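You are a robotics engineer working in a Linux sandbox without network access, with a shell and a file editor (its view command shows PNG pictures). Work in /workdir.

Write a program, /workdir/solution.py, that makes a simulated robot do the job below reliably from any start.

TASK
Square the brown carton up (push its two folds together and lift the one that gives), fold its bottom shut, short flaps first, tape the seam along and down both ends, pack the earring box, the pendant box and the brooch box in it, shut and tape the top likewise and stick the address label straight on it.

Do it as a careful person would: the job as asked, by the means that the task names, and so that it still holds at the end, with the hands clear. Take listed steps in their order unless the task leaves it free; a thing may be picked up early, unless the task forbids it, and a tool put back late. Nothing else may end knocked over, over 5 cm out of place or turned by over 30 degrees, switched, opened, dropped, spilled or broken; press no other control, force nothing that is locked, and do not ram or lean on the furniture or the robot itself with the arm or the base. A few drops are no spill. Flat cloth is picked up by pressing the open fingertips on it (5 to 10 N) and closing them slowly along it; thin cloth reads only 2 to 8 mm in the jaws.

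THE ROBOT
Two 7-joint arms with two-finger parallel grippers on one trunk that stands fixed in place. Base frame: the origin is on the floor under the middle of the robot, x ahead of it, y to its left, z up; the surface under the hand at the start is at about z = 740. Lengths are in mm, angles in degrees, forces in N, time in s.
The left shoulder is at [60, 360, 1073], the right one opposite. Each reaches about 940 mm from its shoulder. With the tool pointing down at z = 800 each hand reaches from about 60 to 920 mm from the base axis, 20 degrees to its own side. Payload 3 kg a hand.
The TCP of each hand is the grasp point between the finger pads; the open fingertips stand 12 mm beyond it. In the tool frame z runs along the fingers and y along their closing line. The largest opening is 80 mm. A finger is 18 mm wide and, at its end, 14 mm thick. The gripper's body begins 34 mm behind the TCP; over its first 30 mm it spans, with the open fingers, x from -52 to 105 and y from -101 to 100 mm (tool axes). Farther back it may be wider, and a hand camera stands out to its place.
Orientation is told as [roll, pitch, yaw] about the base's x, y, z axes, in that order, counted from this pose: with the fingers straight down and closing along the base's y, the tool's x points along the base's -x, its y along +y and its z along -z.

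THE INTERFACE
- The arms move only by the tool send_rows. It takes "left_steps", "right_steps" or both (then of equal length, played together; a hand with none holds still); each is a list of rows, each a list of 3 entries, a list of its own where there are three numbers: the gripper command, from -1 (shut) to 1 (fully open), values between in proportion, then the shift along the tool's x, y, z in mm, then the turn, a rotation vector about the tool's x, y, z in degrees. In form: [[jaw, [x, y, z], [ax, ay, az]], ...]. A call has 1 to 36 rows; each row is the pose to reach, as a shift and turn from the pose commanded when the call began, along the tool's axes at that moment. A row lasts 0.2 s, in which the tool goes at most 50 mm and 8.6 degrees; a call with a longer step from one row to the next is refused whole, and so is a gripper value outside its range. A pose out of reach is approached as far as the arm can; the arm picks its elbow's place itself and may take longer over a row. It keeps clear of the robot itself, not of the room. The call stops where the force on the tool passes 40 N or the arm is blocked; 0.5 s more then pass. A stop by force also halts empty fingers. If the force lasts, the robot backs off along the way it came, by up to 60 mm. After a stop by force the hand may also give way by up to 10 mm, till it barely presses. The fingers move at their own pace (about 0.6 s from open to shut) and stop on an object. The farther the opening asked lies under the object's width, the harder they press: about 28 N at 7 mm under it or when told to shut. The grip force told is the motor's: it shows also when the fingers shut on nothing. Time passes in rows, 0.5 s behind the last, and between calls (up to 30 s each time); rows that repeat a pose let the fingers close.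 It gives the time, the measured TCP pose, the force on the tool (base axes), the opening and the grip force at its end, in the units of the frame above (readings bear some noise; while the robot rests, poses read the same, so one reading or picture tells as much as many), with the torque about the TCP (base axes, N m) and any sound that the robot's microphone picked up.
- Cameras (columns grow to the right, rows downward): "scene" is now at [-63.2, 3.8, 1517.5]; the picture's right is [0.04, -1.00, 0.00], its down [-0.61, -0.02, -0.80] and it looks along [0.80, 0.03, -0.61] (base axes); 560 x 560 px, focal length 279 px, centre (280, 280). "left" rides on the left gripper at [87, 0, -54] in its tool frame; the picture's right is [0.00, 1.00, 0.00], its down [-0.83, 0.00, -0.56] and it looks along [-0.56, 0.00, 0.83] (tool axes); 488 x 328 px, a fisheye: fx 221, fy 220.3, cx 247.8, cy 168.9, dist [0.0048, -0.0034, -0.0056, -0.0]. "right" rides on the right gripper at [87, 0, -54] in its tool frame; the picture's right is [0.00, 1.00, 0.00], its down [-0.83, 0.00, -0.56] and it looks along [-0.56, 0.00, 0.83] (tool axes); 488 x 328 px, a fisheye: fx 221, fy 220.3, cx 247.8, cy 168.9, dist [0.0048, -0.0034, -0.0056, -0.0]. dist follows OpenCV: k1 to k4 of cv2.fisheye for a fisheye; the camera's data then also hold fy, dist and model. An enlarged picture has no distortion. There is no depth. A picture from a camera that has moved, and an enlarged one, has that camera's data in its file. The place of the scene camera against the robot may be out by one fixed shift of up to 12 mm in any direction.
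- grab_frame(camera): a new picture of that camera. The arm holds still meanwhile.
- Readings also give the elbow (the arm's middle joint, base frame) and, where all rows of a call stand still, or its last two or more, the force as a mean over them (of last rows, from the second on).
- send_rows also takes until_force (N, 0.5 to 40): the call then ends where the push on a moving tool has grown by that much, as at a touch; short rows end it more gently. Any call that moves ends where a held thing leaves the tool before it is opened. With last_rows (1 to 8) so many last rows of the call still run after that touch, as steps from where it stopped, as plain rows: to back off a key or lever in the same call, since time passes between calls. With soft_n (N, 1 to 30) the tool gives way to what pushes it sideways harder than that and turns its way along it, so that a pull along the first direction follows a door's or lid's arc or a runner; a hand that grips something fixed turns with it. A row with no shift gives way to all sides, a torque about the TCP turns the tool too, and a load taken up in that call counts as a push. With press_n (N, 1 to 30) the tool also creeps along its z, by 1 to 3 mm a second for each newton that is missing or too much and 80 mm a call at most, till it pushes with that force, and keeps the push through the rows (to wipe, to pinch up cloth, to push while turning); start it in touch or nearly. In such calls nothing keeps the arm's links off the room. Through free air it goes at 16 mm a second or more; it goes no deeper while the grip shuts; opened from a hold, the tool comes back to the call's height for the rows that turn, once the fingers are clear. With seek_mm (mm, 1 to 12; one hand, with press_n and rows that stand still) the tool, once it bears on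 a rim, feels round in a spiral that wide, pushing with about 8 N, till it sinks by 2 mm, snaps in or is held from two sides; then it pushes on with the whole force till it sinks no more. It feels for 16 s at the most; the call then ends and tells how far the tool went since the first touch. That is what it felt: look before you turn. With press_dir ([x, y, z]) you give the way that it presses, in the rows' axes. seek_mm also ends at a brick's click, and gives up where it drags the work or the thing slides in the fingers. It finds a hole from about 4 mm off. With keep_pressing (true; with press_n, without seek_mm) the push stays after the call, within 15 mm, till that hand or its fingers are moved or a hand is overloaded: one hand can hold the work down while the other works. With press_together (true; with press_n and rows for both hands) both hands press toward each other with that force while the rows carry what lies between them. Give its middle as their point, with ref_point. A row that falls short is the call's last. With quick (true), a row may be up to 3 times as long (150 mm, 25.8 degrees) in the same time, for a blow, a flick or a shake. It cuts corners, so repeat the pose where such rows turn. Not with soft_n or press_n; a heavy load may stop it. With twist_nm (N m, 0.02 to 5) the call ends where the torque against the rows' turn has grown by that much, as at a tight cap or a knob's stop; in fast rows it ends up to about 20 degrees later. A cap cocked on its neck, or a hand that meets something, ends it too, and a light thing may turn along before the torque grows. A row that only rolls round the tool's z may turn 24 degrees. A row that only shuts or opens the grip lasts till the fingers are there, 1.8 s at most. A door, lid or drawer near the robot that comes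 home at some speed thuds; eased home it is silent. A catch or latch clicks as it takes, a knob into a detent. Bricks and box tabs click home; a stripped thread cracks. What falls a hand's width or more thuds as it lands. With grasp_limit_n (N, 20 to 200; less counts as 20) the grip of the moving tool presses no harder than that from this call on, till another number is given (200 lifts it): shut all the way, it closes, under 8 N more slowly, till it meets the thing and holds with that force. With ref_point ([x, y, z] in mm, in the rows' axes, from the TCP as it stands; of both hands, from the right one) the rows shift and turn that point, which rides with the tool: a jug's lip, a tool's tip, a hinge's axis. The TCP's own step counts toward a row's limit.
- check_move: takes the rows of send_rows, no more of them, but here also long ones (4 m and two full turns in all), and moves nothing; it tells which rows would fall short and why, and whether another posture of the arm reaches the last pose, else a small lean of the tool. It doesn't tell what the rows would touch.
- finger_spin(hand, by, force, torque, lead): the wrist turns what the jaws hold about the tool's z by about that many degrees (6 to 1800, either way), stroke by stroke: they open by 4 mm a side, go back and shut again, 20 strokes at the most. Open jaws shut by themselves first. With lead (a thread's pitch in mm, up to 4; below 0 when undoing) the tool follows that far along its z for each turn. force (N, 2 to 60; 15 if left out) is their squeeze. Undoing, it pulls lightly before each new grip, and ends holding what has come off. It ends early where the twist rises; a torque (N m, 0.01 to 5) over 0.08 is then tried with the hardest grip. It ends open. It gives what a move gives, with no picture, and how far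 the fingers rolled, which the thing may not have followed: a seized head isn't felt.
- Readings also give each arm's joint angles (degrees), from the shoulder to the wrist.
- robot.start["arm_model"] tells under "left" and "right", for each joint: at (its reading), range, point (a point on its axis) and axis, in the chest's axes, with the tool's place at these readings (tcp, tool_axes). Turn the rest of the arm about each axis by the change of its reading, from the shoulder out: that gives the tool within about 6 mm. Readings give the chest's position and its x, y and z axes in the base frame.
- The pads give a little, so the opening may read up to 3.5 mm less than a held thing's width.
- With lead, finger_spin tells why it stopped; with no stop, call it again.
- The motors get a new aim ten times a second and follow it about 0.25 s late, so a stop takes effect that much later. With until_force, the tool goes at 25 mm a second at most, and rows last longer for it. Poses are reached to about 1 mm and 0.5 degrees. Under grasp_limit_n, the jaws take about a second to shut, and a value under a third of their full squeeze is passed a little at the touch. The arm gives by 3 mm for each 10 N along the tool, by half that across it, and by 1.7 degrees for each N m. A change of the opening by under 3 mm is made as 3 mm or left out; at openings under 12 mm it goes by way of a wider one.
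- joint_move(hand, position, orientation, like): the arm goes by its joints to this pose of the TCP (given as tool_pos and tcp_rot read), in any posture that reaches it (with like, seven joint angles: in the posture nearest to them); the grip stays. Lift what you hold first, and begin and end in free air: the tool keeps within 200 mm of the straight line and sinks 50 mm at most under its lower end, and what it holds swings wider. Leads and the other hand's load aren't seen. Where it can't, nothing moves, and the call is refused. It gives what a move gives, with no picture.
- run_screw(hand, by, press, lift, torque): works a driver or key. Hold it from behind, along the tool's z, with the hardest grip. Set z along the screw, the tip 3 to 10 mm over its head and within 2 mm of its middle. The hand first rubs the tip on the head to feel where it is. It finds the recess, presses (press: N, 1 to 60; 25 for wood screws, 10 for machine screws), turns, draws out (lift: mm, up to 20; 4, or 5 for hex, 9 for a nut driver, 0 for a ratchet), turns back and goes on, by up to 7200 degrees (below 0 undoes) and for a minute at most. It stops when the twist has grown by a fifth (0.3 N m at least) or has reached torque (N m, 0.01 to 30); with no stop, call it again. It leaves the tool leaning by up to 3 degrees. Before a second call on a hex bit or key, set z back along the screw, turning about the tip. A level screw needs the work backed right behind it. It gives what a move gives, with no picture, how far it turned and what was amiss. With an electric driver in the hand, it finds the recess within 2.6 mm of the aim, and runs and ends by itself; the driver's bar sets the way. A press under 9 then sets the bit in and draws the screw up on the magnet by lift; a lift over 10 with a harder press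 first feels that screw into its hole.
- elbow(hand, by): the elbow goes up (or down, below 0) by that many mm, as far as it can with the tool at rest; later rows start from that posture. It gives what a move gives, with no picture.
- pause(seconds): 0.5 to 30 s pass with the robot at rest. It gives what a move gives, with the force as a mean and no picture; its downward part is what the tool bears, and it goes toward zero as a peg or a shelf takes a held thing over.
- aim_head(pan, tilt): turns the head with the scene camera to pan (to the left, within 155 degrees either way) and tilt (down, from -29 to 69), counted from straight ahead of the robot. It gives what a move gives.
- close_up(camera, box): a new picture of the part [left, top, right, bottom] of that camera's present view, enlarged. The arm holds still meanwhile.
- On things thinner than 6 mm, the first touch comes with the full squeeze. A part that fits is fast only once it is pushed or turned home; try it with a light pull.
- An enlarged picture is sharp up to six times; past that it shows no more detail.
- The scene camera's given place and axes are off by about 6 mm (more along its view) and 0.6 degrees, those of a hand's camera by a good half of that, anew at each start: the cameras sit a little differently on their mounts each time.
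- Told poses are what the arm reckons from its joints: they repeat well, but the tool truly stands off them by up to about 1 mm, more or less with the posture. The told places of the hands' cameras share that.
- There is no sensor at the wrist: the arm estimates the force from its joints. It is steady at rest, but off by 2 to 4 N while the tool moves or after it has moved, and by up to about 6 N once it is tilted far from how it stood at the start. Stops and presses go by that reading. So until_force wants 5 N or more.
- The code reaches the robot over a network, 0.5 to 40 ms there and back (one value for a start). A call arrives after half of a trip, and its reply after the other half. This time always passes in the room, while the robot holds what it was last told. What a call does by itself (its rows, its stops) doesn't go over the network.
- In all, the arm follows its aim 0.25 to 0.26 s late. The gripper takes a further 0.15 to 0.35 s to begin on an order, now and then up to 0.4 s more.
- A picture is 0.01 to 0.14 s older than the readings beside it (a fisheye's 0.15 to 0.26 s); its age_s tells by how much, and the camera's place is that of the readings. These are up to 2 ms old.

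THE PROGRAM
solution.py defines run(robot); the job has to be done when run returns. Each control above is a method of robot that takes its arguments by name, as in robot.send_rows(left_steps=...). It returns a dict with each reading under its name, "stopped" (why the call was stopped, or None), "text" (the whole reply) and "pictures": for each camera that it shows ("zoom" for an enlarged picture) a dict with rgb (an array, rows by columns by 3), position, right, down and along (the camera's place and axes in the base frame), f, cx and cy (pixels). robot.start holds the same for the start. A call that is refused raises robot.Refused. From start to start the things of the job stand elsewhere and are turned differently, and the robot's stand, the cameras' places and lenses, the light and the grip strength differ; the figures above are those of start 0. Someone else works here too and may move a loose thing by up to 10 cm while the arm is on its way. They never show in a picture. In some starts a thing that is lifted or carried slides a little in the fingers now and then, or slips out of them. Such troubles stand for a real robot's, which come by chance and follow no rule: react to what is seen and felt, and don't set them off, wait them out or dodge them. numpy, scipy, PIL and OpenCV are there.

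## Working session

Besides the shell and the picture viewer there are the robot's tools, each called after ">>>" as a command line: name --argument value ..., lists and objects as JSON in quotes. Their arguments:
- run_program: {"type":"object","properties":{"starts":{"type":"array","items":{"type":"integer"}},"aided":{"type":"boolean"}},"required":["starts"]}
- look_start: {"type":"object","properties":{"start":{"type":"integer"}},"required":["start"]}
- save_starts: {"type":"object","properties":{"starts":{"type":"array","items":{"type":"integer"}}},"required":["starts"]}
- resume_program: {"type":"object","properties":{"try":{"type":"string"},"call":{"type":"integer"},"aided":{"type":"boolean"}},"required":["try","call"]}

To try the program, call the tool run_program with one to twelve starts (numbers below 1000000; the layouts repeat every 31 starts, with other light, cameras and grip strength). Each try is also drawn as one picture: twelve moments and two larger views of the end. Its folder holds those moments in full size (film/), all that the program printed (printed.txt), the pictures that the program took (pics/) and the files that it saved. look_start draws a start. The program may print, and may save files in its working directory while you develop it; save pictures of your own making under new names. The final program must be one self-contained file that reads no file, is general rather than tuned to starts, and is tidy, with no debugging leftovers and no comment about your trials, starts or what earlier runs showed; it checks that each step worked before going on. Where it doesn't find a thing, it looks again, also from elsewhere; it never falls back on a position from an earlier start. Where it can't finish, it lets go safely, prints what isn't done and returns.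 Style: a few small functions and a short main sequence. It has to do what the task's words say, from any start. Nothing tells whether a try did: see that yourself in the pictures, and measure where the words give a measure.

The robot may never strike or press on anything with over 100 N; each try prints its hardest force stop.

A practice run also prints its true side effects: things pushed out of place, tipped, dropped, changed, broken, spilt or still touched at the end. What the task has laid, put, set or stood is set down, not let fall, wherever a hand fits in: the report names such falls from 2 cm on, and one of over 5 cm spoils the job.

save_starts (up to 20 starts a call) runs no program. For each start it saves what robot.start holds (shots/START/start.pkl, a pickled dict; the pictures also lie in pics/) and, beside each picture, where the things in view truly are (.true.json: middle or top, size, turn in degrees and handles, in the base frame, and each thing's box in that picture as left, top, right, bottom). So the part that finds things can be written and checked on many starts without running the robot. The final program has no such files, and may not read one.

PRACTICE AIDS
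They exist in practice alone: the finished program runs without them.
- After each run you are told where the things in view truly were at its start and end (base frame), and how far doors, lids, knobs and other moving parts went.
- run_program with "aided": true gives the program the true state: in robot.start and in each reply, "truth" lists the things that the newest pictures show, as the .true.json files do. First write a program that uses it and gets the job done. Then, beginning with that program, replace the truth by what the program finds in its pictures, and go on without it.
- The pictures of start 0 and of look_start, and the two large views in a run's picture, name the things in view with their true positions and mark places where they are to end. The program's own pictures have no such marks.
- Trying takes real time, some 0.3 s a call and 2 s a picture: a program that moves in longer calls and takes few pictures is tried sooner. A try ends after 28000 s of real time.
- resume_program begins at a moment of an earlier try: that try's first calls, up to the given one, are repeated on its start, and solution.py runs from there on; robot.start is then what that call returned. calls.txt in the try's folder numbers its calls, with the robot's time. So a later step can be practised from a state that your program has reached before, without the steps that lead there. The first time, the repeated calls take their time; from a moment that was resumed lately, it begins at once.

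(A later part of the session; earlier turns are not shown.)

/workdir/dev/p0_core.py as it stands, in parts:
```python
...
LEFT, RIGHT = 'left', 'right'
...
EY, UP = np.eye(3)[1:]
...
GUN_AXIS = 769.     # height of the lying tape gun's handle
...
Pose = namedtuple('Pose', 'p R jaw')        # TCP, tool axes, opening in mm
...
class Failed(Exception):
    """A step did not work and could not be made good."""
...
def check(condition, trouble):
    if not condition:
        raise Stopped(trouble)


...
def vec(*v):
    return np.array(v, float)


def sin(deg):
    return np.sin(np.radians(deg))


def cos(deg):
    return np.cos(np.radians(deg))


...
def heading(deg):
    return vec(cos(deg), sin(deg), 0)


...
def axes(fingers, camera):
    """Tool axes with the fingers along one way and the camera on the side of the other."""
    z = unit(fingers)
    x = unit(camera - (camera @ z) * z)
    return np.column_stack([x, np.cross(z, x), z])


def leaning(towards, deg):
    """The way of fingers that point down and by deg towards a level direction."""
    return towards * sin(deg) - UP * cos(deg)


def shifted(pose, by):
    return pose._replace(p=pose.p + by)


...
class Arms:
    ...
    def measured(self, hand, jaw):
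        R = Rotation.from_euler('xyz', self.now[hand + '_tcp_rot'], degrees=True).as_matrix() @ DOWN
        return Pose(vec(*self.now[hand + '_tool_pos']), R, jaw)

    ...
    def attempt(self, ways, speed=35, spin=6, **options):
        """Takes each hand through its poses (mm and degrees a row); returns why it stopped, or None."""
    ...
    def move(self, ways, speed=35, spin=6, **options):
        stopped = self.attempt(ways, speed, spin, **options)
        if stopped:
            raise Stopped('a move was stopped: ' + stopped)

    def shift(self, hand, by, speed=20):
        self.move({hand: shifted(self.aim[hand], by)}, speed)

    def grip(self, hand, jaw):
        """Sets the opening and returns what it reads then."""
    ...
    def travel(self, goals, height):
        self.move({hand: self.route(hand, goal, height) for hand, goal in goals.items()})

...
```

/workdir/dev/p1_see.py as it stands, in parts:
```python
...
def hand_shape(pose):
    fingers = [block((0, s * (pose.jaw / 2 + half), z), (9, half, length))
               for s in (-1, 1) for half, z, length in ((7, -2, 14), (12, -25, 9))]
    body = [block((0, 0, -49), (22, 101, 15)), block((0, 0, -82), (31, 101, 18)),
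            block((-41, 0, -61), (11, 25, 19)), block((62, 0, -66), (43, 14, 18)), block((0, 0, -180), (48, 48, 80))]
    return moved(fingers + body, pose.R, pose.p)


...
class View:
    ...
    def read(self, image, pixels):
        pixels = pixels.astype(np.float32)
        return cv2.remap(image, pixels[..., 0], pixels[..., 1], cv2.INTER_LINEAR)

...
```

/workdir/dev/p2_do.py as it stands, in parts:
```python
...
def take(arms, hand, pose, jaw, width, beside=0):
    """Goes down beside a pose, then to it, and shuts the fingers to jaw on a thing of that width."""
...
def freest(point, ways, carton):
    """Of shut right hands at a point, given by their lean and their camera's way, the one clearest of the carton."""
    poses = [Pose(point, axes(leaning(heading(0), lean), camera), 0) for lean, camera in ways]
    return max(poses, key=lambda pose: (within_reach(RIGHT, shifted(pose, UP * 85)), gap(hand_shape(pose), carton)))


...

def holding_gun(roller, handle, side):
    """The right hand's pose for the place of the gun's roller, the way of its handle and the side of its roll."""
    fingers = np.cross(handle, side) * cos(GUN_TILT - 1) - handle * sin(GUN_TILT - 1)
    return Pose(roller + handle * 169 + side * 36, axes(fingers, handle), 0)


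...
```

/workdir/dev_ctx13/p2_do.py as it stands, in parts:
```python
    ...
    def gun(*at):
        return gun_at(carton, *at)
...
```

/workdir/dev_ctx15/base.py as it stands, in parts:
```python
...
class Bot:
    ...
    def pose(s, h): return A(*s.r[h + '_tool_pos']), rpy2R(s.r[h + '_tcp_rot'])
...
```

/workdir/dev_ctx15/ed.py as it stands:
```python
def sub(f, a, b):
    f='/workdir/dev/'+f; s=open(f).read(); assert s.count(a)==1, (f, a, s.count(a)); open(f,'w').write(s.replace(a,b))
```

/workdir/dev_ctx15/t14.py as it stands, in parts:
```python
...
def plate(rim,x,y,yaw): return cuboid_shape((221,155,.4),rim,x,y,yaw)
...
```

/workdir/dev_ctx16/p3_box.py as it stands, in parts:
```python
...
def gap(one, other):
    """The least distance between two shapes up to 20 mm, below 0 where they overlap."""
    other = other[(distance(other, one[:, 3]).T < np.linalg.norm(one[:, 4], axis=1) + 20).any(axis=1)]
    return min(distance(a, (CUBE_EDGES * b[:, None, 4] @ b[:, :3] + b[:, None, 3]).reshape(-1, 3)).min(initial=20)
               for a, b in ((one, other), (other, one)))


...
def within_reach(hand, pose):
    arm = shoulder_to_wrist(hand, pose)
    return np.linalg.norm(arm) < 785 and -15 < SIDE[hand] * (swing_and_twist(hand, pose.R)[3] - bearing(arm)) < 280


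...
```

```bash
cd /workdir && for r in $(ls -d runs/08[0-4]_* runs/09[0-3]_* | head -8); do echo $r; grep -E "tape_seam:(3|4|6)|bring_gun:9" $r/log.txt 2>/dev/null| head -4 | cut -c1-260; done; grep -E "tape_seam:(3|4|6)|bring_gun:9" runs/110_*/log.txt | cut -c1-300;  cat dev/t42.py; tail -5 runs/110_*/calls.txt | cut -c1-200
```

```text
runs/080_start124
runs/080_start15
runs/080_start23
runs/080_start28
runs/080_start3
runs/080_start7
runs/081_start120
runs/082_start120
#92 bring_gun:9 lF[-2 1 21]w30 rF[1 5 0]w22g34 Bt=2 Lw=87 bro:638,-93,866/176/90 ear:586,161,755/-180/0 pen:667,160,754/-90/0 bro:756,161,756/180/0 add:858,-4,815/-89/0 red:818,-196,1005/-161/90   
#93 tape_seam:3 lF[-4 1 20]w30 rF[8 6 2]w22g34 Bt=2 Lw=87 bro:638,-93,867/176/90 ear:586,161,755/-180/0 pen:667,160,754/-90/0 bro:756,161,756/180/0 add:858,-4,815/-89/0 red:800,-195,1007/-23/90   
#94 tape_seam:4 lF[-7 2 21]w30 rF[8 5 0]w23g34 Bt=2 bro:637,-93,867/176/90 ear:586,161,755/-180/0 pen:667,160,754/-90/0 bro:756,161,756/180/0 add:858,-4,815/-89/0 red:793,-194,1049/-15/89  HEARD rip, rip 
#95 tape_seam:6 lF[-6 0 20]w30 rF[11 5 4]w30g34 Bt=3 bro:637,-94,867/176/90 ear:586,161,755/-180/0 pen:667,160,754/-90/0 bro:756,161,756/180/0 add:858,-4,815/-89/0 red:733,-189,1069/-10/86  HEARD rip 
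exec(open('/workdir/dev/vt.py').read())
import re
for d in sys.argv[1:]:
    for l in open(d + '/log.txt'):
        l = re.sub(r'lF\[.*?\]w\d+(g\d+)? |(ear|pen|add):\S+ ?|\b[BFLR][btw]=-?\d+ ?|bro:\d+,\d+,\S+ ?|\(the readings.*|; the commanded.*', '', l.rstrip())
        if not re.search(r'park:|travel|fallen_gun:|tape_near_end|hold_long|standing|  gun:| gun:', l) or 'STOP' in l: print(l[:150])
V = load(sys.argv[-1]); sheet([v['picture']['rgb'] for v in V if v['camera'] == 'right'][:20], 5, 240)
432 731.9 s send_rows
433 733.4 s send_rows
434 735.1 s send_rows
435 737.9 s send_rows
436 744.2 s send_rows
```

```bash
cd /workdir && for f in $(grep -l "tape_seam:6" runs/0[789]*/log.txt | tail -14); do echo $f; grep -E "tape_seam:(4|6)" $f | head -2 | sed -E 's/(ear|pen|add):[^ ]+ ?//g; s/bro:[0-9]+,[0-9]+,75[^ ]+//' | cut -c1-200; done; sed -n '/def standing(/,/def taped/p' dev/p1_see.py; grep "see" runs/110_*/log.txt | grep -i carton | cut -c1-200
```

```text
runs/092_start217/log.txt
#173 tape_seam:4 lF[-4 2 16]w30 rF[6 2 -6]w22g42 Bt=1 bro:643,-96,867/175/90  red:799,-190,1060/6/91  HEARD rip, rip 
#174 tape_seam:6 lF[-1 0 14]w30 rF[1 2 6]w22g43 Bt=1 bro:643,-96,866/175/90  red:721,-181,1074/3/90  HEARD rip, rip, rip 
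runs/092_start218/log.txt
#212 tape_seam:4 lF[-3 0 16]w29 rF[6 1 -5]w23g21  bro:704,-40,867/167/90  red:842,-154,1060/-22/89  HEARD rip 
#213 tape_seam:6 lF[-1 -2 14]w29 rF[3 3 6]w22g21  bro:704,-40,866/167/90  red:766,-135,1074/-16/90  HEARD rip, rip 
runs/093_start222/log.txt
#288 tape_seam:4 lF[-2 2 16]w30 rF[12 0 -6]w22g42  bro:646,-99,867/175/90  red:802,-192,1060/4/91  HEARD rip 
#289 tape_seam:6 lF[2 1 13]w30 rF[3 0 7]w22g42  bro:646,-99,866/175/90  red:724,-182,1074/6/91  HEARD rip, rip, rip 
runs/093_start223/log.txt
#218 tape_seam:4 lF[-6 2 17]w29 rF[6 2 -6]w23g43 Bt=1 bro:645,-100,867/175/90  red:800,-193,1059/1/90  HEARD rip, rip 
#219 tape_seam:6 lF[-1 0 15]w29 rF[2 4 5]w22g43 Bt=1 bro:646,-99,866/175/90  red:723,-184,1074/6/91  HEARD rip, rip, rip 
runs/093_start226/log.txt
#529 tape_seam:4 lF[-4 -1 14]w30 rF[6 -1 -3]w23g43  bro:640,-90,867/176/90  red:797,-179,1062/6/91  HEARD rip, rip 
#530 tape_seam:6 lF[-2 -2 13]w30 rF[0 0 3]w22g43  bro:641,-90,866/176/90  red:718,-172,1074/7/91  HEARD rip, rip, rip 
runs/093_start229/log.txt
#202 tape_seam:4 lF[-4 3 14]w30 rF[6 -3 -4]w23g32  bro:702,-40,867/167/90  red:844,-153,1060/-4/91  HEARD rip 
#203 tape_seam:6 lF[-2 2 13]w30 rF[1 -1 6]w22g31  bro:702,-40,866/167/90  red:767,-134,1074/2/91  HEARD rip, rip, rip 
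runs/093_start231/log.txt
#247 tape_seam:4 lF[-2 1 13]w30 rF[6 -3 -1]w23g36  bro:645,-100,866/174/90  red:798,-192,1063/7/91  HEARD rip, rip 
#248 tape_seam:6 lF[-2 1 13]w30 rF[0 -1 6]w22g36  bro:645,-100,866/175/90  red:721,-183,1074/5/91  HEARD rip, rip, rip 
runs/093_start232/log.txt
#197 tape_seam:4 lF[-2 0 14]w31 rF[5 -1 -7]w23g22  bro:705,-61,867/166/90  red:845,-178,1060/-5/91  HEARD rip 
#198 tape_seam:6 lF[1 -1 13]w31 rF[1 0 2]w22g22  bro:705,-61,866/166/90  red:770,-159,1074/7/91  HEARD rip, rip 
runs/093_start237/log.txt
#212 tape_seam:4 lF[-3 3 14]w31 rF[11 0 -8]w23g30  bro:643,-101,867/175/90  red:799,-194,1060/7/91  HEARD rip 
#213 tape_seam:6 lF[0 1 13]w31 rF[5 2 2]w22g30  bro:643,-101,866/175/90  red:721,-186,1074/12/91  HEARD rip, rip, rip 
runs/093_start240/log.txt
#278 tape_seam:4 lF[-2 1 13]w30 rF[2 0 -4]w23g22 Bt=1 bro:702,-63,867/167/90  red:843,-177,1062/-5/91  HEARD rip 
#279 tape_seam:6 lF[0 0 13]w30 rF[1 0 3]w22g21 Bt=1 bro:702,-63,866/167/90  red:766,-159,1074/0/91  HEARD rip, rip 
runs/093_start242/log.txt
#176 tape_seam:4 lF[-3 3 16]w30 rF[6 -2 -3]w22g40 Bt=1 bro:702,-63,867/167/90  red:843,-176,1061/-2/91  HEARD rip 
#177 tape_seam:6 lF[0 1 14]w30 rF[0 0 5]w22g40  bro:703,-63,866/167/90  red:767,-158,1074/0/91  HEARD rip, rip, rip 
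runs/093_start245/log.txt
#212 tape_seam:4 lF[-1 3 13]w31 rF[5 -3 -5]w23g30 Bt=2 bro:644,-94,867/174/90  red:798,-185,1062/-12/90  HEARD rip 
#213 tape_seam:6 lF[0 3 13]w31 rF[1 -2 4]w22g30 Bt=1 bro:645,-94,866/174/90  red:720,-176,1074/-9/90  HEARD rip, rip, rip 
runs/093_start246/log.txt
#243 tape_seam:4 lF[-2 0 14]w29 rF[5 0 -4]w23g23  bro:641,-20,866/175/90  red:796,-110,1061/-1/90  HEARD rip 
#244 tape_seam:6 lF[-1 0 14]w29 rF[3 1 8]w22g23  bro:641,-20,866/175/90  red:718,-103,1074/6/91  HEARD rip, rip 
runs/093_start247/log.txt
#222 tape_seam:4 lF[-4 2 15]w29 rF[7 -1 -6]w22g43  bro:649,-99,867/174/90  red:803,-195,1059/3/91  HEARD rip, rip 
#223 tape_seam:6 lF[0 0 14]w29 rF[1 -1 6]w22g43  bro:650,-99,866/174/90  red:726,-184,1074/9/91  HEARD rip, rip, rip 
    def standing(self, guess, flaps):
        """The standing carton and the angles of its upper flaps, which are expected near flaps."""
        shape = partial(standing_shape, guess.O[2])
        for view in self.looks(guess.O - UP * 40, 230):
            for reach, turns, swing in ((20, range(-6, 7, 2), 20), (120, range(-90, 91, 4), 90)):
                pose = view.search(shape, vec(*guess.O[:2], bearing(guess.X), 0, *flaps), reach, 2, turns)
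                for k in range(4, len(pose)):
                    pose = view.search(shape, pose, 0, k, [a for a in range(-swing, swing + 1, 5) if pose[k] + a < 105])
                fits = [refine(shape, view.search(shape, pose, 10, 2, [change]), [view]) for change in (-3, 0, 3)]
                pose, share = max(fits, key=lambda fit: fit[1])
                if share > .55:
                    return place(*pose[:3], guess.O[2]), pose[4:]
        raise Failed('the standing carton is not to be seen')

    def taped(self, carton):
```

```bash
cd /workdir && for f in runs/093_start{237,245,247}/log.txt; do echo $f; grep -B7 -m1 "bring_gun:8" $f >/dev/null; grep -n -E "red tape gun|take:[236].*red|grip:5.*red" $f | sed -E 's/(ear|pen|add|bro):[^ ]+ ?//g; s/lF[^ ]+ [^ ]+ [^ ]+ //' | sed -n '3,14p' | cut -c1-150; done; diff dev_ctx16/p2_do.py dev/p2_do.py | head -30; diff dev_ctx16/p1_see.py dev/p1_see.py
```

```text
runs/093_start237/log.txt
44:#107 grip:5 rF[0 -1 1]w80 Lw=2 red:750,-603,769/4/0   
60:#122 grip:5 rF[-1 -1 0]w80 Lw=2 red:750,-603,769/4/0   
148:   see #198 r red tape gun [ 750 -601    4]  err [ 0.3  1.7 -0.1]
150:   see #201 r red tape gun [ 752 -604    4]  err [ 1.6 -0.9  0.3]
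151:#202 take:2 rF[0 2 0]w43 Bb=44 Lw=87 red:750,-603,769/4/0   
152:#203 take:3 rF[-1 2 2]w43 Bb=44 Lw=87 red:753,-603,769/4/0   
153:#204 grip:5 rF[-2 1 0]w22 Bb=44 Lw=87 red:754,-603,769/4/0   
154:#205 take:6 rF[0 3 -6]w22g30 Bb=44 Lw=87 red:753,-603,783/4/0   
177:#230 grip:5 rF[-1 1 -2]w44 Lw=87 red:755,-602,769/4/0   
182:#237 grip:5 rF[-1 2 -1]w80  red:755,-602,769/4/0   
184:#239 grip:5 rF[-2 0 0]w80  red:755,-602,769/4/0   
191:   see #247 r red tape gun [ 755 -601    4]  err [ 0.3  0.9 -0.4]
runs/093_start245/log.txt
169:   see #198 r red tape gun [ 870 -560   -6]  err [-2.2 -0.8  0.1]
171:   see #201 r red tape gun [ 871 -560   -6]  err [-1.4 -1.2 -0.1]
172:#202 take:2 rF[0 -2 1]w46 Bb=43 Lb=88 Lw=87 red:872,-559,769/-6/0   
173:#203 take:3 rF[-2 1 0]w46 Bb=43 Lb=88 Lw=87 red:873,-559,769/-6/0   
174:#204 grip:5 rF[-2 2 4]w22 Bb=43 Lb=88 Lw=87 red:873,-558,769/-6/0   
175:#205 take:6 rF[0 1 -6]w22g30 Bb=43 Lb=88 Lw=87 red:873,-558,783/-6/0   
198:#230 grip:5 rF[0 -1 1]w44 Lw=87 red:876,-558,769/-6/0   
336:   see #359 r red tape gun [ 874 -559   -5]  err [-2.3 -0.9  0.5]
338:   see #362 r red tape gun [ 873 -559   -6]  err [-2.5 -0.9  0.4]
339:#363 take:2 rF[0 0 0]w45 Ft=40 Lt=92 Lw=87 red:876,-558,769/-6/0   
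340:#364 take:3 rF[-2 1 0]w45 Ft=40 Lt=92 Lw=87 red:877,-558,769/-6/0   
341:#365 grip:5 rF[-1 1 1]w22 Ft=40 Lt=92 Lw=87 red:877,-557,769/-6/0   
runs/093_start247/log.txt
44:#101 grip:5 rF[0 0 -1]w80 Lw=2 red:749,-571,769/10/0   
54:#124 take:2 rF[-1 0 -2]w80 Lw=2 red:749,-571,769/10/0   
55:#125 take:3 rF[-1 1 -2]w80 Lw=2 red:749,-571,769/10/0   
56:#126 grip:5 rF[-1 1 -2]w80 Lw=2 red:749,-571,769/10/0   
57:#127 take:6 rF[-1 1 -2]w80 Lw=2 red:749,-571,769/10/0   
60:#130 grip:5 rF[-1 0 -2]w80 Lw=2 red:749,-571,769/10/0   
148:   see #208 r red tape gun [ 747 -572    9]  err [-1.5 -1.2 -0.9]
150:   see #211 r red tape gun [ 749 -574    9]  err [ 0.  -2.9 -0.7]
151:#212 take:2 rF[0 1 0]w43 Bb=44 Lb=88 Lw=88 red:749,-571,769/10/0   
152:#213 take:3 rF[-3 0 -1]w43 Bb=44 Lb=88 Lw=88 red:753,-571,769/10/0   
153:#214 grip:5 rF[-3 1 -1]w22 Bb=44 Lb=88 Lw=88 red:753,-570,769/9/0   
154:#215 take:6 rF[-1 2 -6]w22g43 Bb=44 Lb=88 Lw=88 red:754,-570,783/9/0   
238a239,280
> def freest(point, ways, carton):
>     """Of shut right hands at a point, given by their lean and their camera's way, the one clearest of the carton."""
>     poses = [Pose(point, axes(leaning(heading(0), lean), camera), 0) for lean, camera in ways]
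>     return max(poses, key=lambda pose: (within_reach(RIGHT, shifted(pose, UP * 85)), gap(hand_shape(pose), carton)))
> 
> 
> def draw_gun_out(arms, gun, carton, by):
>     """Presses on the handle of the fallen gun and slides it to the right, then nearer."""
>     pose = freest(gun.O - gun.X * 55 + UP * 15, product((0, 10, -10, 20, -20), (heading(-10), -EY)), carton)
>     arms.travel({RIGHT: shifted(pose, UP * 85)}, 1030)
>     check(arms.attempt({RIGHT: pose}, 5, until_force=8), 'the fingers miss the handle')
>     arms.move({RIGHT: [shifted(arms.aim[RIGHT], vec(x, -by, 0)) for x in (0, min(0, 720 - gun.O[0]))]}, 14,
>               press_n=12, press_dir=(-pose.R[2]).tolist())
>     arms.shift(RIGHT, UP * 100)
> 
> 
> def topple_gun(arms, gun, carton):
>     """Sweeps across the roll, above a gun that lies flat; one that stands on its rim falls onto its plate."""
>     beside = gun.O + gun.X * 60 + gun.Y * 70 + UP * 52
>     arms.travel({RIGHT: freest(beside, product((0, 15), (gun.Y, gun.X, -gun.X)), carton)}, 1030)
>     arms.move({RIGHT: [shifted(arms.aim[RIGHT], UP * 42 - gun.Y * way) for way in (70, 115)]}, 7)
> 
> 
> def turn_gun_over(arms, gun, carton):
>     """Lets the gun hang by the end of its handle and lays it on its other face, to the right of the carton."""
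>     def swung(roller, way, rise, lean, side, reach):
>         return Pose(roller + UP * (260 * sin(rise)) - way * (reach * cos(rise)),
>                     axes(leaning(way, lean), way * side), 0)
>     pinch = freest(gun.O - gun.X * 110, product([0], (gun.X, -gun.X)), carton)._replace(jaw=50)
258a259,273
> def gun_parts(view):
>     """The tape gun's red handle and red hub, as far as they show: the level points of each, and its long axis."""
>     corner, parts = vec(440, -800), {}
>     for part, z in (('handle', 785), ('hub', 798)):
>         r, g, b = view.plan(z, corner, (580, 850)).transpose(2, 0, 1)
>         red = ((r > 1.7 * g) & (r - g > 3 * abs(g - b)) & (r > 50)).astype(np.uint8)
>         count, numbers = cv2.connectedComponents(cv2.morphologyEx(red, cv2.MORPH_OPEN, np.ones((5, 5))))
>         for blob in sorted((np.argwhere(numbers == k) + corner for k in range(1, count)), key=len):
>             if len(blob) > 600:
>                 spread, ways = np.linalg.eigh(np.cov(blob.T))
>                 if (spread[1] > 5 * spread[0]) == (part == 'handle'):
>                     parts[part] = np.c_[blob, np.zeros(len(blob))], vec(*ways[:, 1], 0)
>     return parts
> 
> 
429,439c444,445
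<         """From the right hand: where to take the lying tape gun, X pointing to its roller, or None."""
<         view, corner, parts = self.hand(RIGHT), vec(480, -800), {}
<         for part, z in (('handle', 785), ('hub', 798)):
<             r, g, b = view.plan(z, corner, (540, 650)).transpose(2, 0, 1)
<             red = ((r > 1.7 * g) & (r - g > 3 * abs(g - b)) & (r > 50)).astype(np.uint8)
<             count, numbers = cv2.connectedComponents(cv2.morphologyEx(red, cv2.MORPH_OPEN, np.ones((5, 5))))
<             for blob in sorted((np.argwhere(numbers == k) + corner for k in range(1, count)), key=len):
<                 if len(blob) > 600:
<                     spread, ways = np.linalg.eigh(np.cov(blob.T))
<                     if (spread[1] > 5 * spread[0]) == (part == 'handle'):
<                         parts[part] = vec(*blob.mean(axis=0), 0), vec(*ways[:, 1], 0)
---
>         """From the right hand: where to take the tape gun if it lies on its plate, X pointing to its roller."""
>         parts = gun_parts(self.hand(RIGHT))
442c448,449
<         (middle, along), (hub, _) = parts['handle'], parts['hub']
---
>         (handle, along), (hub, _) = parts['handle'], parts['hub']
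>         middle, hub = handle.mean(axis=0), hub.mean(axis=0)
447c454
<         return Place(middle + along * (ahead - 60) + UP * 769, along, np.cross(UP, along))
---
>         return Place(middle + along * (ahead - 60) + UP * GUN_AXIS, along, np.cross(UP, along))
460a468,486
>         raise Failed('the tape gun is not to be seen')
> 
>     def fallen_gun(self):
>         """The tape gun however it lies, by its handle and the more colourful end of that; the hand ends above it."""
>         for x, y, camera in ((780, -420, -90), (680, -550, 180), (590, -380, 180), (780, -220, -90)):
>             for _ in range(2):
>                 self.arms.travel({RIGHT: Pose(vec(min(x, 780), y, 1030), axes(-UP, heading(camera)), 80)}, 1030)
>                 view = self.hand(RIGHT)
>                 handle, along = gun_parts(view).get('handle', (None, None))
>                 if handle is None:
>                     break
>                 middle, camera = handle.mean(axis=0), wrap(bearing(along) + 135, 180) - 135
>                 x, y, _ = middle + heading(camera) * 110
>             else:
>                 beyond = np.mgrid[75:170, -80:80].T
>                 along = max(along, -along, key=lambda way: np.ptp(np.quantile(tint(view.colours(
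>                     middle + UP * 790 + beyond @ [way, np.cross(UP, way)])).sum(axis=2), [.03, .97])))
>                 end = np.quantile((handle - middle) @ along, .01)
>                 return Place(middle + along * (end + 126) + UP * GUN_AXIS, along, np.cross(UP, along))
```

```bash
cd /workdir/dev && python3 - <<'E'
exec(open('ed.py').read())
sub('p2_do.py','''press_dir=(-pose.R[2]).tolist())
    arms.shift(RIGHT, UP * 100)
''','''press_dir=(-pose.R[2]).tolist())
    arms.shift(RIGHT, UP * 100)
    arms.aim[RIGHT] = arms.measured(RIGHT, 0)       # pressing has shifted the commanded pose
''')
E
cd /workdir; echo 20 17 24 > dev/queue.txt; ./mp.sh e52.py
```

```text
(no output)
```

>>> resume_program --try "094_start233" --call 340 --aided true

```text
start 233: the program ran to its end; ended at 753 s after 104 calls; force stops 0; side effects: tape gun is still touched; picture: runs/111_start233/film.png
truly, at the start (base frame, mm): earring box middle [702.0, 27.0, 755.0], turned -179.0 degrees; brown carton inside top [628.0, -308.0, 818.0], turned -87.0 degrees; pendant box middle [624.0, -46.0, 754.0], turned 7.0 degrees; brooch box middle [757.0, -133.0, 756.0], turned -164.0 degrees; address label middle [858.0, -4.0, 815.0], turned -89.0 degrees; brown carton front bottom flap middle [583.0, -311.0, 742.0], turned to 0.0 degrees (shut 90.0, open 0.0); brown carton left bottom flap middle [585.0, -276.0, 748.0], turned to 0.0 degrees (shut 90.0, open 0.0); brown carton back bottom flap middle [592.0, -461.0, 751.0], turned to 0.0 degrees (shut 90.0, open 0.0); brown carton left wall middle [670.0, -271.0, 748.0], turned to 2.0 degrees (shut 90.0, open 0.0); brown carton back wall middle [681.0, -455.0, 751.0], turned to 178.0 degrees (shut 90.0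, open 0.0); brown carton left top flap middle [755.0, -266.0, 748.0], turned to 0.0 degrees (shut 90.0, open 0.0); brown carton front top flap middle [761.0, -301.0, 742.0], turned to 0.0 degrees (shut 90.0, open 0.0); brown carton back top flap middle [770.0, -450.0, 751.0], turned to 0.0 degrees (shut 90.0, open 0.0)
truly, at the end (base frame, mm): earring box middle [586.0, 161.0, 755.0], turned -180.0 degrees; pendant box middle [667.0, 160.0, 754.0], turned -90.0 degrees; brooch box middle [756.0, 161.0, 756.0], turned 180.0 degrees; address label middle [858.0, -4.0, 815.0], turned -89.0 degrees; red tape gun middle [644.0, -450.0, 783.0], turned -125.0 degrees; carton leaflet middle [1006.0, -361.0, 873.0], turned -91.0 degrees
truly, parts that move: brown carton front bottom flap turns from 90 (shut) to 0 (open) degrees: 0 at the start, 0 to 90.3 on the way, 49.9 at the end; brown carton left bottom flap turns from 90 (shut) to 0 (open) degrees: 0 at the start, 0 to 90.1 on the way, 87.1 at the end; brown carton back bottom flap turns from 90 (shut) to 0 (open) degrees: 0 at the start, 0 to 90.3 on the way, 51.4 at the end; brown carton left wall turns from 90 (shut) to 0 (open) degrees: 2 at the start, 2 to 90.2 on the way, 90 at the end; brown carton back wall turns from 90 (shut) to 0 (open) degrees: 178 at the start, 89.8 to 178 on the way, 90 at the end; brown carton left top flap turns from 90 (shut) to 0 (open) degrees: 0 at the start, 0 to 0.3 on the way, 0.3 at the end; brown carton front top flap turns from 90 (shut) to 0 (open) degrees: 0 at the start, 0 to 0.9 on the way, 0.7 at the end; brown carton back top flap turns from 90 (shut) to 0 (open) degrees: 0 at the start, 0 to 3.7 on the way, 3.7 at the end
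DROP 20 [ 784.5 -702.1  768.5] ([768.0, -259.0, 789.0], -95.0, 90, [676.0, 903.0])
the standing carton is not to be seen
```

```bash
cd /workdir && python3 dev/t42.py runs/111_* | tail -n +6 | cut -c1-160
```

```text
#6 let_go:6 rF[1 6 4]w41 bro:639,-94,866/174/90 red:768,-259,789/-95/90
   taped False
   see #26 r red tape gun [ 767 -257  -96]  err [-1.1  2.3 -1.1]
#27 draw_gun_out:3 rF[0 1 4]w0 bro:640,-104,866/173/90 red:768,-259,789/-95/90
#28 draw_gun_out:4 rF[0 2 4]w0 bro:640,-104,866/173/90 red:768,-259,789/-95/90   STOP stopped in row 4 (right hand): the force on the tool changed by 
#29 draw_gun_out:5 rF[1 1 3]w0 bro:600,-393,895/-174/180 red:769,-301,812/-95/90
#30 draw_gun_out:7 rF[0 1 0]w0 bro:600,-394,895/-174/180 red:774,-244,789/-95/90
   see #45 r red tape gun [ 773 -242  -96]  err [-1.2  2.  -1.2]
#46 draw_gun_out:3 rF[-1 0 1]w0 bro:600,-394,895/-174/180 red:774,-244,789/-95/90
#47 draw_gun_out:4 rF[-1 0 2]w0 bro:600,-394,895/-174/180 red:775,-243,789/-96/90   STOP stopped in row 13 (right hand): the force on the tool changed
#48 draw_gun_out:5 rF[2 1 13]w0  bro:189,-478,15/67/15 red:734,-503,789/-84/90  HEARD thud
#49 draw_gun_out:7 rF[0 0 1]w0  bro:171,-476,2/68/0 red:733,-503,789/-84/90
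   see #55 r red tape gun [ 731 -502  -84]  err [-1.6  1.2 -0.4]
   see #57 red tape gun NONE  None
#58 topple_gun:3 rF[1 1 0]w0  bro:171,-476,2/68/0 red:734,-508,789/-91/90
#59 topple_gun:4 rF[0 0 1]w0  bro:171,-476,2/68/0 red:622,-487,769/-123/0
   see #65 r red tape gun [ 620 -460 -122]  err [-1.7 26.5  0.8]
   see #67 r red tape gun [ 620 -491 -122]  err [-2.5 -3.5  0.7]
   see #70 r red tape gun [ 623 -490 -121]  err [ 1.3 -3.3  1.5]
   see #74 r red tape gun [ 621 -484 -124]  err [-1.3  2.5 -0.9]
#75 take:2 rF[0 0 1]w46  bro:171,-476,2/68/0 red:622,-487,769/-123/0
#76 take:3 rF[0 -1 1]w46  bro:171,-476,2/68/0 red:622,-487,769/-123/0
#77 grip:5 rF[0 -1 1]w22  bro:171,-476,2/68/0 red:622,-487,769/-124/0
#78 take:6 rF[0 -2 -4]w22g34  bro:171,-476,2/68/0 red:622,-486,776/-124/4
#79 put_down:2 rF[0 0 -3]w22g34  bro:171,-476,2/68/0 red:647,-448,782/-124/5
#80 put_down:3 rF[0 1 0]w22g34  bro:171,-476,2/68/0 red:646,-449,770/-124/1
#81 grip:5 rF[-1 0 0]w44  bro:171,-476,2/68/0 red:646,-449,769/-124/0
#82 put_down:5 rF[0 0 0]w44  bro:171,-476,2/68/0 red:646,-449,769/-124/0
   see #86 r red tape gun [ 647 -452 -123]  err [ 0.8 -3.1  1.1]
   see #90 r red tape gun [ 645 -446 -125]  err [-1.1  2.8 -1.5]
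#91 take:2 rF[0 0 1]w44  bro:171,-476,2/68/0 red:646,-449,769/-124/0
#92 take:3 rF[2 0 1]w44  bro:171,-476,2/68/0 red:645,-451,769/-124/0
#93 grip:5 rF[0 -1 0]w22  bro:171,-476,2/68/0 red:643,-451,769/-125/0
#94 take:6 rF[0 -1 -4]w22g34  bro:171,-476,2/68/0 red:644,-451,783/-125/0
#96 looks:6 rF[0 -1 -4]w22g34  bro:171,-476,2/68/0 red:644,-451,784/-125/0
#100 looks:6 rF[0 0 -4]w22g34  red:644,-451,783/-125/0
```

```bash
cd /workdir/dev && sed -n '/^def gap/,/^$/p;/^def within_reach/,/^$/p;/^def hand_shape/,/^$/p;/^def distance/,/^$/p' p*.py; cat p3_box.py | sed -n 1,60p
```

```text
def distance(blocks, points):
    """From each point to each block, below 0 inside."""
    beyond = np.abs(within(blocks, points)) - blocks[:, 4]
    return np.linalg.norm(np.maximum(beyond, 0), axis=2) + np.minimum(beyond.max(axis=2), 0)

def hand_shape(pose):
    fingers = [block((0, s * (pose.jaw / 2 + half), z), (9, half, length))
               for s in (-1, 1) for half, z, length in ((7, -2, 14), (12, -25, 9))]
    body = [block((0, 0, -49), (22, 101, 15)), block((0, 0, -82), (31, 101, 18)),
            block((-41, 0, -61), (11, 25, 19)), block((62, 0, -66), (43, 14, 18)), block((0, 0, -180), (48, 48, 80))]
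    return moved(fingers + body, pose.R, pose.p)

def gap(one, other):
    """The least distance between two shapes up to 20 mm, below 0 where they overlap."""
    other = other[(distance(other, one[:, 3]).T < np.linalg.norm(one[:, 4], axis=1) + 20).any(axis=1)]
    return min(distance(a, (CUBE_EDGES * b[:, None, 4] @ b[:, :3] + b[:, None, 3]).reshape(-1, 3)).min(initial=20)
               for a, b in ((one, other), (other, one)))

def within_reach(hand, pose):
    arm = shoulder_to_wrist(hand, pose)
    return np.linalg.norm(arm) < 785 and -15 < SIDE[hand] * (swing_and_twist(hand, pose.R)[3] - bearing(arm)) < 280



# ------------------------------------------------------------------- boxes

CUBE_EDGES = np.array([p for p in product(np.linspace(-1, 1, 7), repeat=3) if np.sort(np.abs(p))[1] == 1])
CARRIES = [Grip(hand, quarter, tilt, 6 - tilt / 8) for hand, tilt, quarter in product(SIDE, (0, 25, 45), range(4))]
PULLS = [Grip(hand, *lean, depth) for depth in (2, 12)      # pressed near its edge, a box is apt to rock
         for lean in ((0, 10), (2, 10), (0, 42), (1, 35), (3, 35)) for hand in SIDE]


def box_shape(name, at):
    return box_form(name)(*at)


def feeder_shape(label):
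    return np.vstack([cuboid_shape(size, FEEDER_TOP, *(label.O + label.X * behind)[:2], bearing(label.X))
                      for size, behind in (((122, 120, 75), 26), ((114, 76, 20), 0))])


def region(x0, x1, y0, y1, top=TABLE + 30):
    return cuboid_shape((x1 - x0, y1 - y0, 300), top, (x0 + x1) / 2, (y0 + y1) / 2, 0)


def gap(one, other):
    """The least distance between two shapes up to 20 mm, below 0 where they overlap."""
    other = other[(distance(other, one[:, 3]).T < np.linalg.norm(one[:, 4], axis=1) + 20).any(axis=1)]
    return min(distance(a, (CUBE_EDGES * b[:, None, 4] @ b[:, :3] + b[:, None, 3]).reshape(-1, 3)).min(initial=20)
               for a, b in ((one, other), (other, one)))


def on_box(name, at, grip, slack=22, up=0):
    """The hand's pose at a box, its fingers slack mm wider than the box."""
    size, camera = BOXES[name], heading(at[2] + 90 * grip.quarter)
    return Pose(vec(*at[:2], TABLE + size[2] + up - grip.depth),
                axes(leaning(camera, grip.tilt), camera), size[1 - grip.quarter % 2] + slack)


def shoulder_to_wrist(hand, pose):
    return pose.p - pose.R[:, 2] * 210 - vec(60, SIDE[hand] * 360, 1073)


def within_reach(hand, pose):
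    arm = shoulder_to_wrist(hand, pose)
    return np.linalg.norm(arm) < 785 and -15 < SIDE[hand] * (swing_and_twist(hand, pose.R)[3] - bearing(arm)) < 280


def wrist_shape(hand, pose):
    """The housing of the wrist, which stands out from the tool's axis towards the shoulder."""
    R = axes(pose.R[:, 2], -shoulder_to_wrist(hand, pose))
    return block(pose.p + R @ vec(88, 0, -210), (55, 100, 55), R)[None]


def pulling(name, at, grip, up):
    """Shut fingers that lean away from their shoulder, their tips up mm over the lid, grip.depth before its middle."""
    away = bearing(at[:2] - (60, SIDE[grip.hand] * 360))
    R = axes(leaning(heading(away), grip.tilt), heading(away + 90 * grip.quarter))
    lowest = vec(-9, -13.5, -12) * np.sign(R[2].round(2))
    return Pose(vec(*at[:2], TABLE + BOXES[name][2] + up) - heading(away) * grip.depth - R @ lowest, R, 0)
```

```bash
cd /workdir/dev && python3 - <<'E'
exec(open('ed.py').read())
s=open('p2_do.py').read()
a=s.index('def freest('); b=s.index('def holding_gun(')
s=s[:a]+'''def freest(carton, points, cameras, leans=(0,)):
    """Of the shut right hand's poses at these points, the first that is well clear of the carton."""
    poses = [Pose(point, axes(leaning(heading(0), lean), camera), 0)
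             for lean, point, camera in product(leans, points, cameras)]
    room = [gap(hand_shape(pose), carton) * within_reach(RIGHT, shifted(pose, UP * 85)) for pose in poses]
    if max(room) < 6:
        raise Failed('no hand can get at the tape gun')
    return poses[np.argmax(room)]


def draw_gun_out(arms, gun, carton, by):
    """Presses on the handle or the roll of the fallen gun and slides it to the right, then nearer."""
    pose = freest(carton, [gun.O + gun.X * along + UP * 15 for along in (-55, 60, -105)], (heading(-10), -EY), (0, 15))
    arms.travel({RIGHT: shifted(pose, UP * 90)}, 1030)
    check(arms.attempt({RIGHT: pose}, 5, until_force=8), 'the fingers miss the tape gun')
    arms.move({RIGHT: [shifted(arms.aim[RIGHT], vec(x, -by, 0)) for x in (0, min(0, 720 - gun.O[0]))]}, 14,
              press_n=12, press_dir=(-pose.R[2]).tolist())
    arms.shift(RIGHT, UP * 100)
    arms.aim[RIGHT] = arms.measured(RIGHT, 0)       # pressing has shifted the commanded pose


def topple_gun(arms, gun, carton):
    """Sweeps up across the roll, above a gun that lies flat; one that stands on its rim falls onto its plate."""
    beside = freest(carton, [gun.O + gun.X * 60 + gun.Y * 70 + UP * 52], (gun.Y, gun.X, -gun.X), (0, 15))
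    arms.travel({RIGHT: beside}, 1030)
    arms.move({RIGHT: [shifted(beside, UP * 42 - gun.Y * way) for way in (70, 105)]}, 7)


def turn_gun_over(arms, gun, carton):
    """Lets the gun hang by the end of its handle and lays it on its other face, to the right of the carton."""
    def swung(roller, way, rise, lean, side, reach):
        return Pose(roller + UP * (260 * sin(rise)) - way * (reach * cos(rise)),
                    axes(leaning(way, lean), way * side), 0)
    pinch = freest(carton, [gun.O - gun.X * 110], (gun.X, -gun.X))._replace(jaw=50)
    side, ahead = np.sign(pinch.R[:, 0] @ gun.X), heading(-15)
    goal = vec(*carton[:, 3, :2].mean(axis=0) + (215, -350), GUN_AXIS)
    arms.travel({RIGHT: shifted(pinch, UP * 60)}, 1030)
    take(arms, RIGHT, pinch, 0, 22)
    arms.move({RIGHT: [swung(gun.O + gun.X * 190, gun.X, rise, 0, side, 300) for rise in range(10, 61, 10)]}, 15)
    lifted, over = shifted(arms.aim[RIGHT], UP * 65), shifted(swung(goal, ahead, 80, 45, -side, 290), UP * 35)
    clear = Pose(over.p - vec(100, 80, 0), axes(-UP, -ahead * side), 0)
    arms.move({RIGHT: [lifted, lifted._replace(p=clear.p), clear, over]}, 15, 4)
    arms.move({RIGHT: [swung(goal, ahead, rise, 10 + rise / 2, -side, 290) for rise in range(70, -1, -10)]}, 12)
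    arms.grip(RIGHT, pinch.jaw)
    arms.shift(RIGHT, UP * 70)


'''+s[b:]
open('p2_do.py','w').write(s)
E
cd /workdir; echo 20 17 24 > dev/queue.txt; ./mp.sh e52.py
```

```text
(no output)
```

>>> resume_program --try "094_start233" --call 340 --aided true

```text
start 233: the program ran to its end; ended at 677 s after 84 calls; force stops 0; side effects: none; picture: runs/112_start233/film.png
truly, at the start (base frame, mm): earring box middle [702.0, 27.0, 755.0], turned -179.0 degrees; brown carton inside top [628.0, -308.0, 818.0], turned -87.0 degrees; pendant box middle [624.0, -46.0, 754.0], turned 7.0 degrees; brooch box middle [757.0, -133.0, 756.0], turned -164.0 degrees; address label middle [858.0, -4.0, 815.0], turned -89.0 degrees; brown carton front bottom flap middle [583.0, -311.0, 742.0], turned to 0.0 degrees (shut 90.0, open 0.0); brown carton left bottom flap middle [585.0, -276.0, 748.0], turned to 0.0 degrees (shut 90.0, open 0.0); brown carton back bottom flap middle [592.0, -461.0, 751.0], turned to 0.0 degrees (shut 90.0, open 0.0); brown carton left wall middle [670.0, -271.0, 748.0], turned to 2.0 degrees (shut 90.0, open 0.0); brown carton back wall middle [681.0, -455.0, 751.0], turned to 178.0 degrees (shut 90.0, open 0.0); brown carton left top flap middle [755.0, -266.0, 748.0], turned to 0.0 degrees (shut 90.0, open 0.0); brown carton front top flap middle [761.0, -301.0, 742.0], turned to 0.0 degrees (shut 90.0, open 0.0); brown carton back top flap middle [770.0, -450.0, 751.0], turned to 0.0 degrees (shut 90.0, open 0.0)
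truly, at the end (base frame, mm): brown carton middle [638.0, -93.0, 866.0], turned 175.0 degrees; earring box middle [586.0, 161.0, 755.0], turned -180.0 degrees; brown carton inside top [631.0, -170.0, 911.0], turned 175.0 degrees; pendant box middle [667.0, 160.0, 754.0], turned -90.0 degrees; brooch box middle [756.0, 161.0, 756.0], turned 180.0 degrees; address label middle [858.0, -4.0, 815.0], turned -89.0 degrees; brown carton left bottom flap middle [703.0, -175.0, 914.0], turned to 88.6 degrees (shut 90.0, open 0.0); brown carton back bottom flap middle [622.0, -216.0, 940.0], turned to 53.2 degrees (shut 90.0, open 0.0); brown carton left wall middle [740.0, -180.0, 866.0], turned to 88.1 degrees (shut 90.0, open 0.0); brown carton front bottom flap middle [636.0, -124.0, 940.0], turned to 53.3 degrees (shut 90.0, open 0.0); brown carton back wall middle [620.0, -246.0, 866.0], turned to 91.9 degrees (shut 90.0, open 0.0); red tape gun middle [770.0, -238.0, 789.0], turned -97.0 degrees; brown carton right bottom flap middle [556.0, -164.0, 914.0], turned to 88.6 degrees (shut 90.0, open 0.0); brown carton left top flap middle [740.0, -180.0, 782.0], turned to 0.9 degrees (shut 90.0, open 0.0); brown carton back top flap middle [620.0, -246.0, 778.0], turned to 0.4 degrees (shut 90.0, open 0.0); brown carton right wall middle [518.0, -160.0, 866.0], turned to 88.1 degrees (shut 90.0, open 0.0)
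truly, parts that move: brown carton front bottom flap turns from 90 (shut) to 0 (open) degrees: 0 at the start, 0 to 90.3 on the way, 53.3 at the end; brown carton left bottom flap turns from 90 (shut) to 0 (open) degrees: 0 at the start, 0 to 90.2 on the way, 88.6 at the end; brown carton back bottom flap turns from 90 (shut) to 0 (open) degrees: 0 at the start, 0 to 90.3 on the way, 53.2 at the end; brown carton left wall turns from 90 (shut) to 0 (open) degrees: 2 at the start, 2 to 88.6 on the way, 88.1 at the end; brown carton back wall turns from 90 (shut) to 0 (open) degrees: 178 at the start, 91.4 to 178 on the way, 91.9 at the end; brown carton left top flap turns from 90 (shut) to 0 (open) degrees: 0 at the start, 0 to 0.9 on the way, 0.9 at the end; brown carton front top flap turns from 90 (shut) to 0 (open) degrees: 0 at the start, 0 to 1.4 on the way, 1.4 at the end; brown carton back top flap turns from 90 (shut) to 0 (open) degrees: 0 at the start, 0 to 1.2 on the way, 0.4 at the end
DROP 20 [ 784.5 -702.1  768.5] ([761.0, -287.0, 789.0], -101.0, 90, [676.0, 903.0])
no hand can get at the tape gun
```

```bash
cd /workdir && python3 dev/t42.py runs/112_* | tail -n +6 | cut -c1-140
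```

```text
#6 let_go:6 rF[1 6 4]w41 bro:638,-93,866/175/90 red:761,-287,789/-101/90
   taped False
   see #26 r red tape gun [ 761 -285 -102]  err [ 0.2  2.  -0.6]
#27 draw_gun_out:3 rF[1 1 1]w0 bro:638,-93,866/175/90 red:761,-287,789/-101/90
#28 draw_gun_out:4 rF[0 1 2]w0 bro:638,-93,866/175/90 red:761,-287,789/-101/90   STOP stopped in row 6 (right hand): the force on the tool c
#29 draw_gun_out:5 rF[0 1 1]w0 bro:638,-93,866/175/90 red:763,-279,789/-100/90
#30 draw_gun_out:7 rF[0 2 1]w0 bro:638,-93,866/175/90 red:763,-279,789/-100/90
   see #45 r red tape gun [ 762 -276 -100]  err [-0.6  2.8 -0.2]
#46 draw_gun_out:3 rF[2 0 2]w0 bro:638,-93,866/175/90 red:763,-279,789/-100/90
#47 draw_gun_out:4 rF[0 1 2]w0 bro:638,-93,866/175/90 red:763,-279,789/-100/90   STOP stopped in row 6 (right hand): the force on the tool c
#48 draw_gun_out:5 rF[-1 1 2]w0 bro:638,-93,866/175/90 red:767,-259,789/-98/90
#49 draw_gun_out:7 rF[1 1 0]w0 bro:638,-93,866/175/90 red:767,-259,789/-98/90
   see #64 r red tape gun [ 767 -257  -98]  err [ 0.   2.4 -0.4]
#65 draw_gun_out:3 rF[0 1 1]w0 bro:638,-93,866/175/90 red:767,-259,789/-98/90
#66 draw_gun_out:4 rF[0 0 2]w0 bro:638,-93,866/175/90 red:767,-259,789/-98/90   STOP stopped in row 5 (right hand): the force on the tool ch
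#67 draw_gun_out:5 rF[2 0 1]w0 bro:638,-93,866/175/90 red:770,-238,789/-97/90
#68 draw_gun_out:7 rF[0 2 0]w0 bro:638,-93,866/175/90 red:770,-238,789/-97/90
   see #83 r red tape gun [ 769 -236  -98]  err [-0.9  1.7 -1. ]
```

```bash
cd /workdir/dev && python3 - <<'E'
exec(open('ed.py').read())
sub('p2_do.py','(-55, 60, -105)','(-55, -105, 20)')
sub('p2_do.py','Presses on the handle or the roll of the fallen gun and','Presses on the fallen gun, behind its roll, and')
E
cd /workdir; echo 20 17 24 > dev/queue.txt; ./mp.sh e52.py
```

```text
(no output)
```

>>> resume_program --try "094_start233" --call 340 --aided true

```text
start 233: the program ran to its end; ended at 586 s after 27 calls; force stops 0; side effects: none; picture: runs/113_start233/film.png
truly, at the start (base frame, mm): earring box middle [702.0, 27.0, 755.0], turned -179.0 degrees; brown carton inside top [628.0, -308.0, 818.0], turned -87.0 degrees; pendant box middle [624.0, -46.0, 754.0], turned 7.0 degrees; brooch box middle [757.0, -133.0, 756.0], turned -164.0 degrees; address label middle [858.0, -4.0, 815.0], turned -89.0 degrees; brown carton front bottom flap middle [583.0, -311.0, 742.0], turned to 0.0 degrees (shut 90.0, open 0.0); brown carton left bottom flap middle [585.0, -276.0, 748.0], turned to 0.0 degrees (shut 90.0, open 0.0); brown carton back bottom flap middle [592.0, -461.0, 751.0], turned to 0.0 degrees (shut 90.0, open 0.0); brown carton left wall middle [670.0, -271.0, 748.0], turned to 2.0 degrees (shut 90.0, open 0.0); brown carton back wall middle [681.0, -455.0, 751.0], turned to 178.0 degrees (shut 90.0, open 0.0); brown carton left top flap middle [755.0, -266.0, 748.0], turned to 0.0 degrees (shut 90.0, open 0.0); brown carton front top flap middle [761.0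, -301.0, 742.0], turned to 0.0 degrees (shut 90.0, open 0.0); brown carton back top flap middle [770.0, -450.0, 751.0], turned to 0.0 degrees (shut 90.0, open 0.0)
truly, at the end (base frame, mm): brown carton middle [639.0, -95.0, 866.0], turned 174.0 degrees; earring box middle [586.0, 161.0, 755.0], turned -180.0 degrees; brown carton inside top [631.0, -171.0, 911.0], turned 174.0 degrees; pendant box middle [667.0, 160.0, 754.0], turned -90.0 degrees; brooch box middle [756.0, 161.0, 756.0], turned 180.0 degrees; address label middle [858.0, -4.0, 815.0], turned -89.0 degrees; brown carton left bottom flap middle [702.0, -177.0, 914.0], turned to 88.4 degrees (shut 90.0, open 0.0); brown carton back bottom flap middle [622.0, -217.0, 940.0], turned to 53.2 degrees (shut 90.0, open 0.0); brown carton left wall middle [740.0, -182.0, 866.0], turned to 88.2 degrees (shut 90.0, open 0.0); brown carton back wall middle [619.0, -247.0, 866.0], turned to 91.8 degrees (shut 90.0, open 0.0); brown carton front bottom flap middle [636.0, -125.0, 940.0], turned to 53.3 degrees (shut 90.0, open 0.0); red tape gun middle [768.0, -259.0, 789.0], turned -95.0 degrees; brown carton right bottom flap middle [556.0, -165.0, 914.0], turned to 88.4 degrees (shut 90.0, open 0.0); brown carton left top flap middle [740.0, -182.0, 782.0], turned to 0.0 degrees (shut 90.0, open 0.0); brown carton back top flap middle [619.0, -247.0, 778.0], turned to 0.5 degrees (shut 90.0, open 0.0); brown carton right wall middle [518.0, -160.0, 866.0], turned to 88.2 degrees (shut 90.0, open 0.0)
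truly, parts that move: brown carton front bottom flap turns from 90 (shut) to 0 (open) degrees: 0 at the start, 0 to 90.3 on the way, 53.3 at the end; brown carton left bottom flap turns from 90 (shut) to 0 (open) degrees: 0 at the start, 0 to 90.1 on the way, 88.4 at the end; brown carton back bottom flap turns from 90 (shut) to 0 (open) degrees: 0 at the start, 0 to 90.3 on the way, 53.2 at the end; brown carton left wall turns from 90 (shut) to 0 (open) degrees: 2 at the start, 2 to 88.6 on the way, 88.2 at the end; brown carton back wall turns from 90 (shut) to 0 (open) degrees: 178 at the start, 91.4 to 178 on the way, 91.8 at the end; brown carton left top flap turns from 90 (shut) to 0 (open) degrees: 0 at the start, 0 to 0 on the way, 0 at the end; brown carton front top flap turns from 90 (shut) to 0 (open) degrees: 0 at the start, 0 to 0.9 on the way, 0.9 at the end; brown carton back top flap turns from 90 (shut) to 0 (open) degrees: 0 at the start, 0 to 1.3 on the way, 0.5 at the end
DROP 20 [ 784.5 -702.1  768.5] ([768.0, -259.0, 789.0], -95.0, 90, [676.0, 903.0])
no hand can get at the tape gun
```

```bash
cd /workdir && python3 dev/t42.py runs/113_* | tail -n +6 | cut -c1-120
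```

```text
#6 let_go:6 rF[1 6 4]w41 bro:639,-95,866/174/90 red:768,-259,789/-95/90
   taped False
   see #26 r red tape gun [ 767 -257  -96]  err [-1.2  2.2 -1.2]
```

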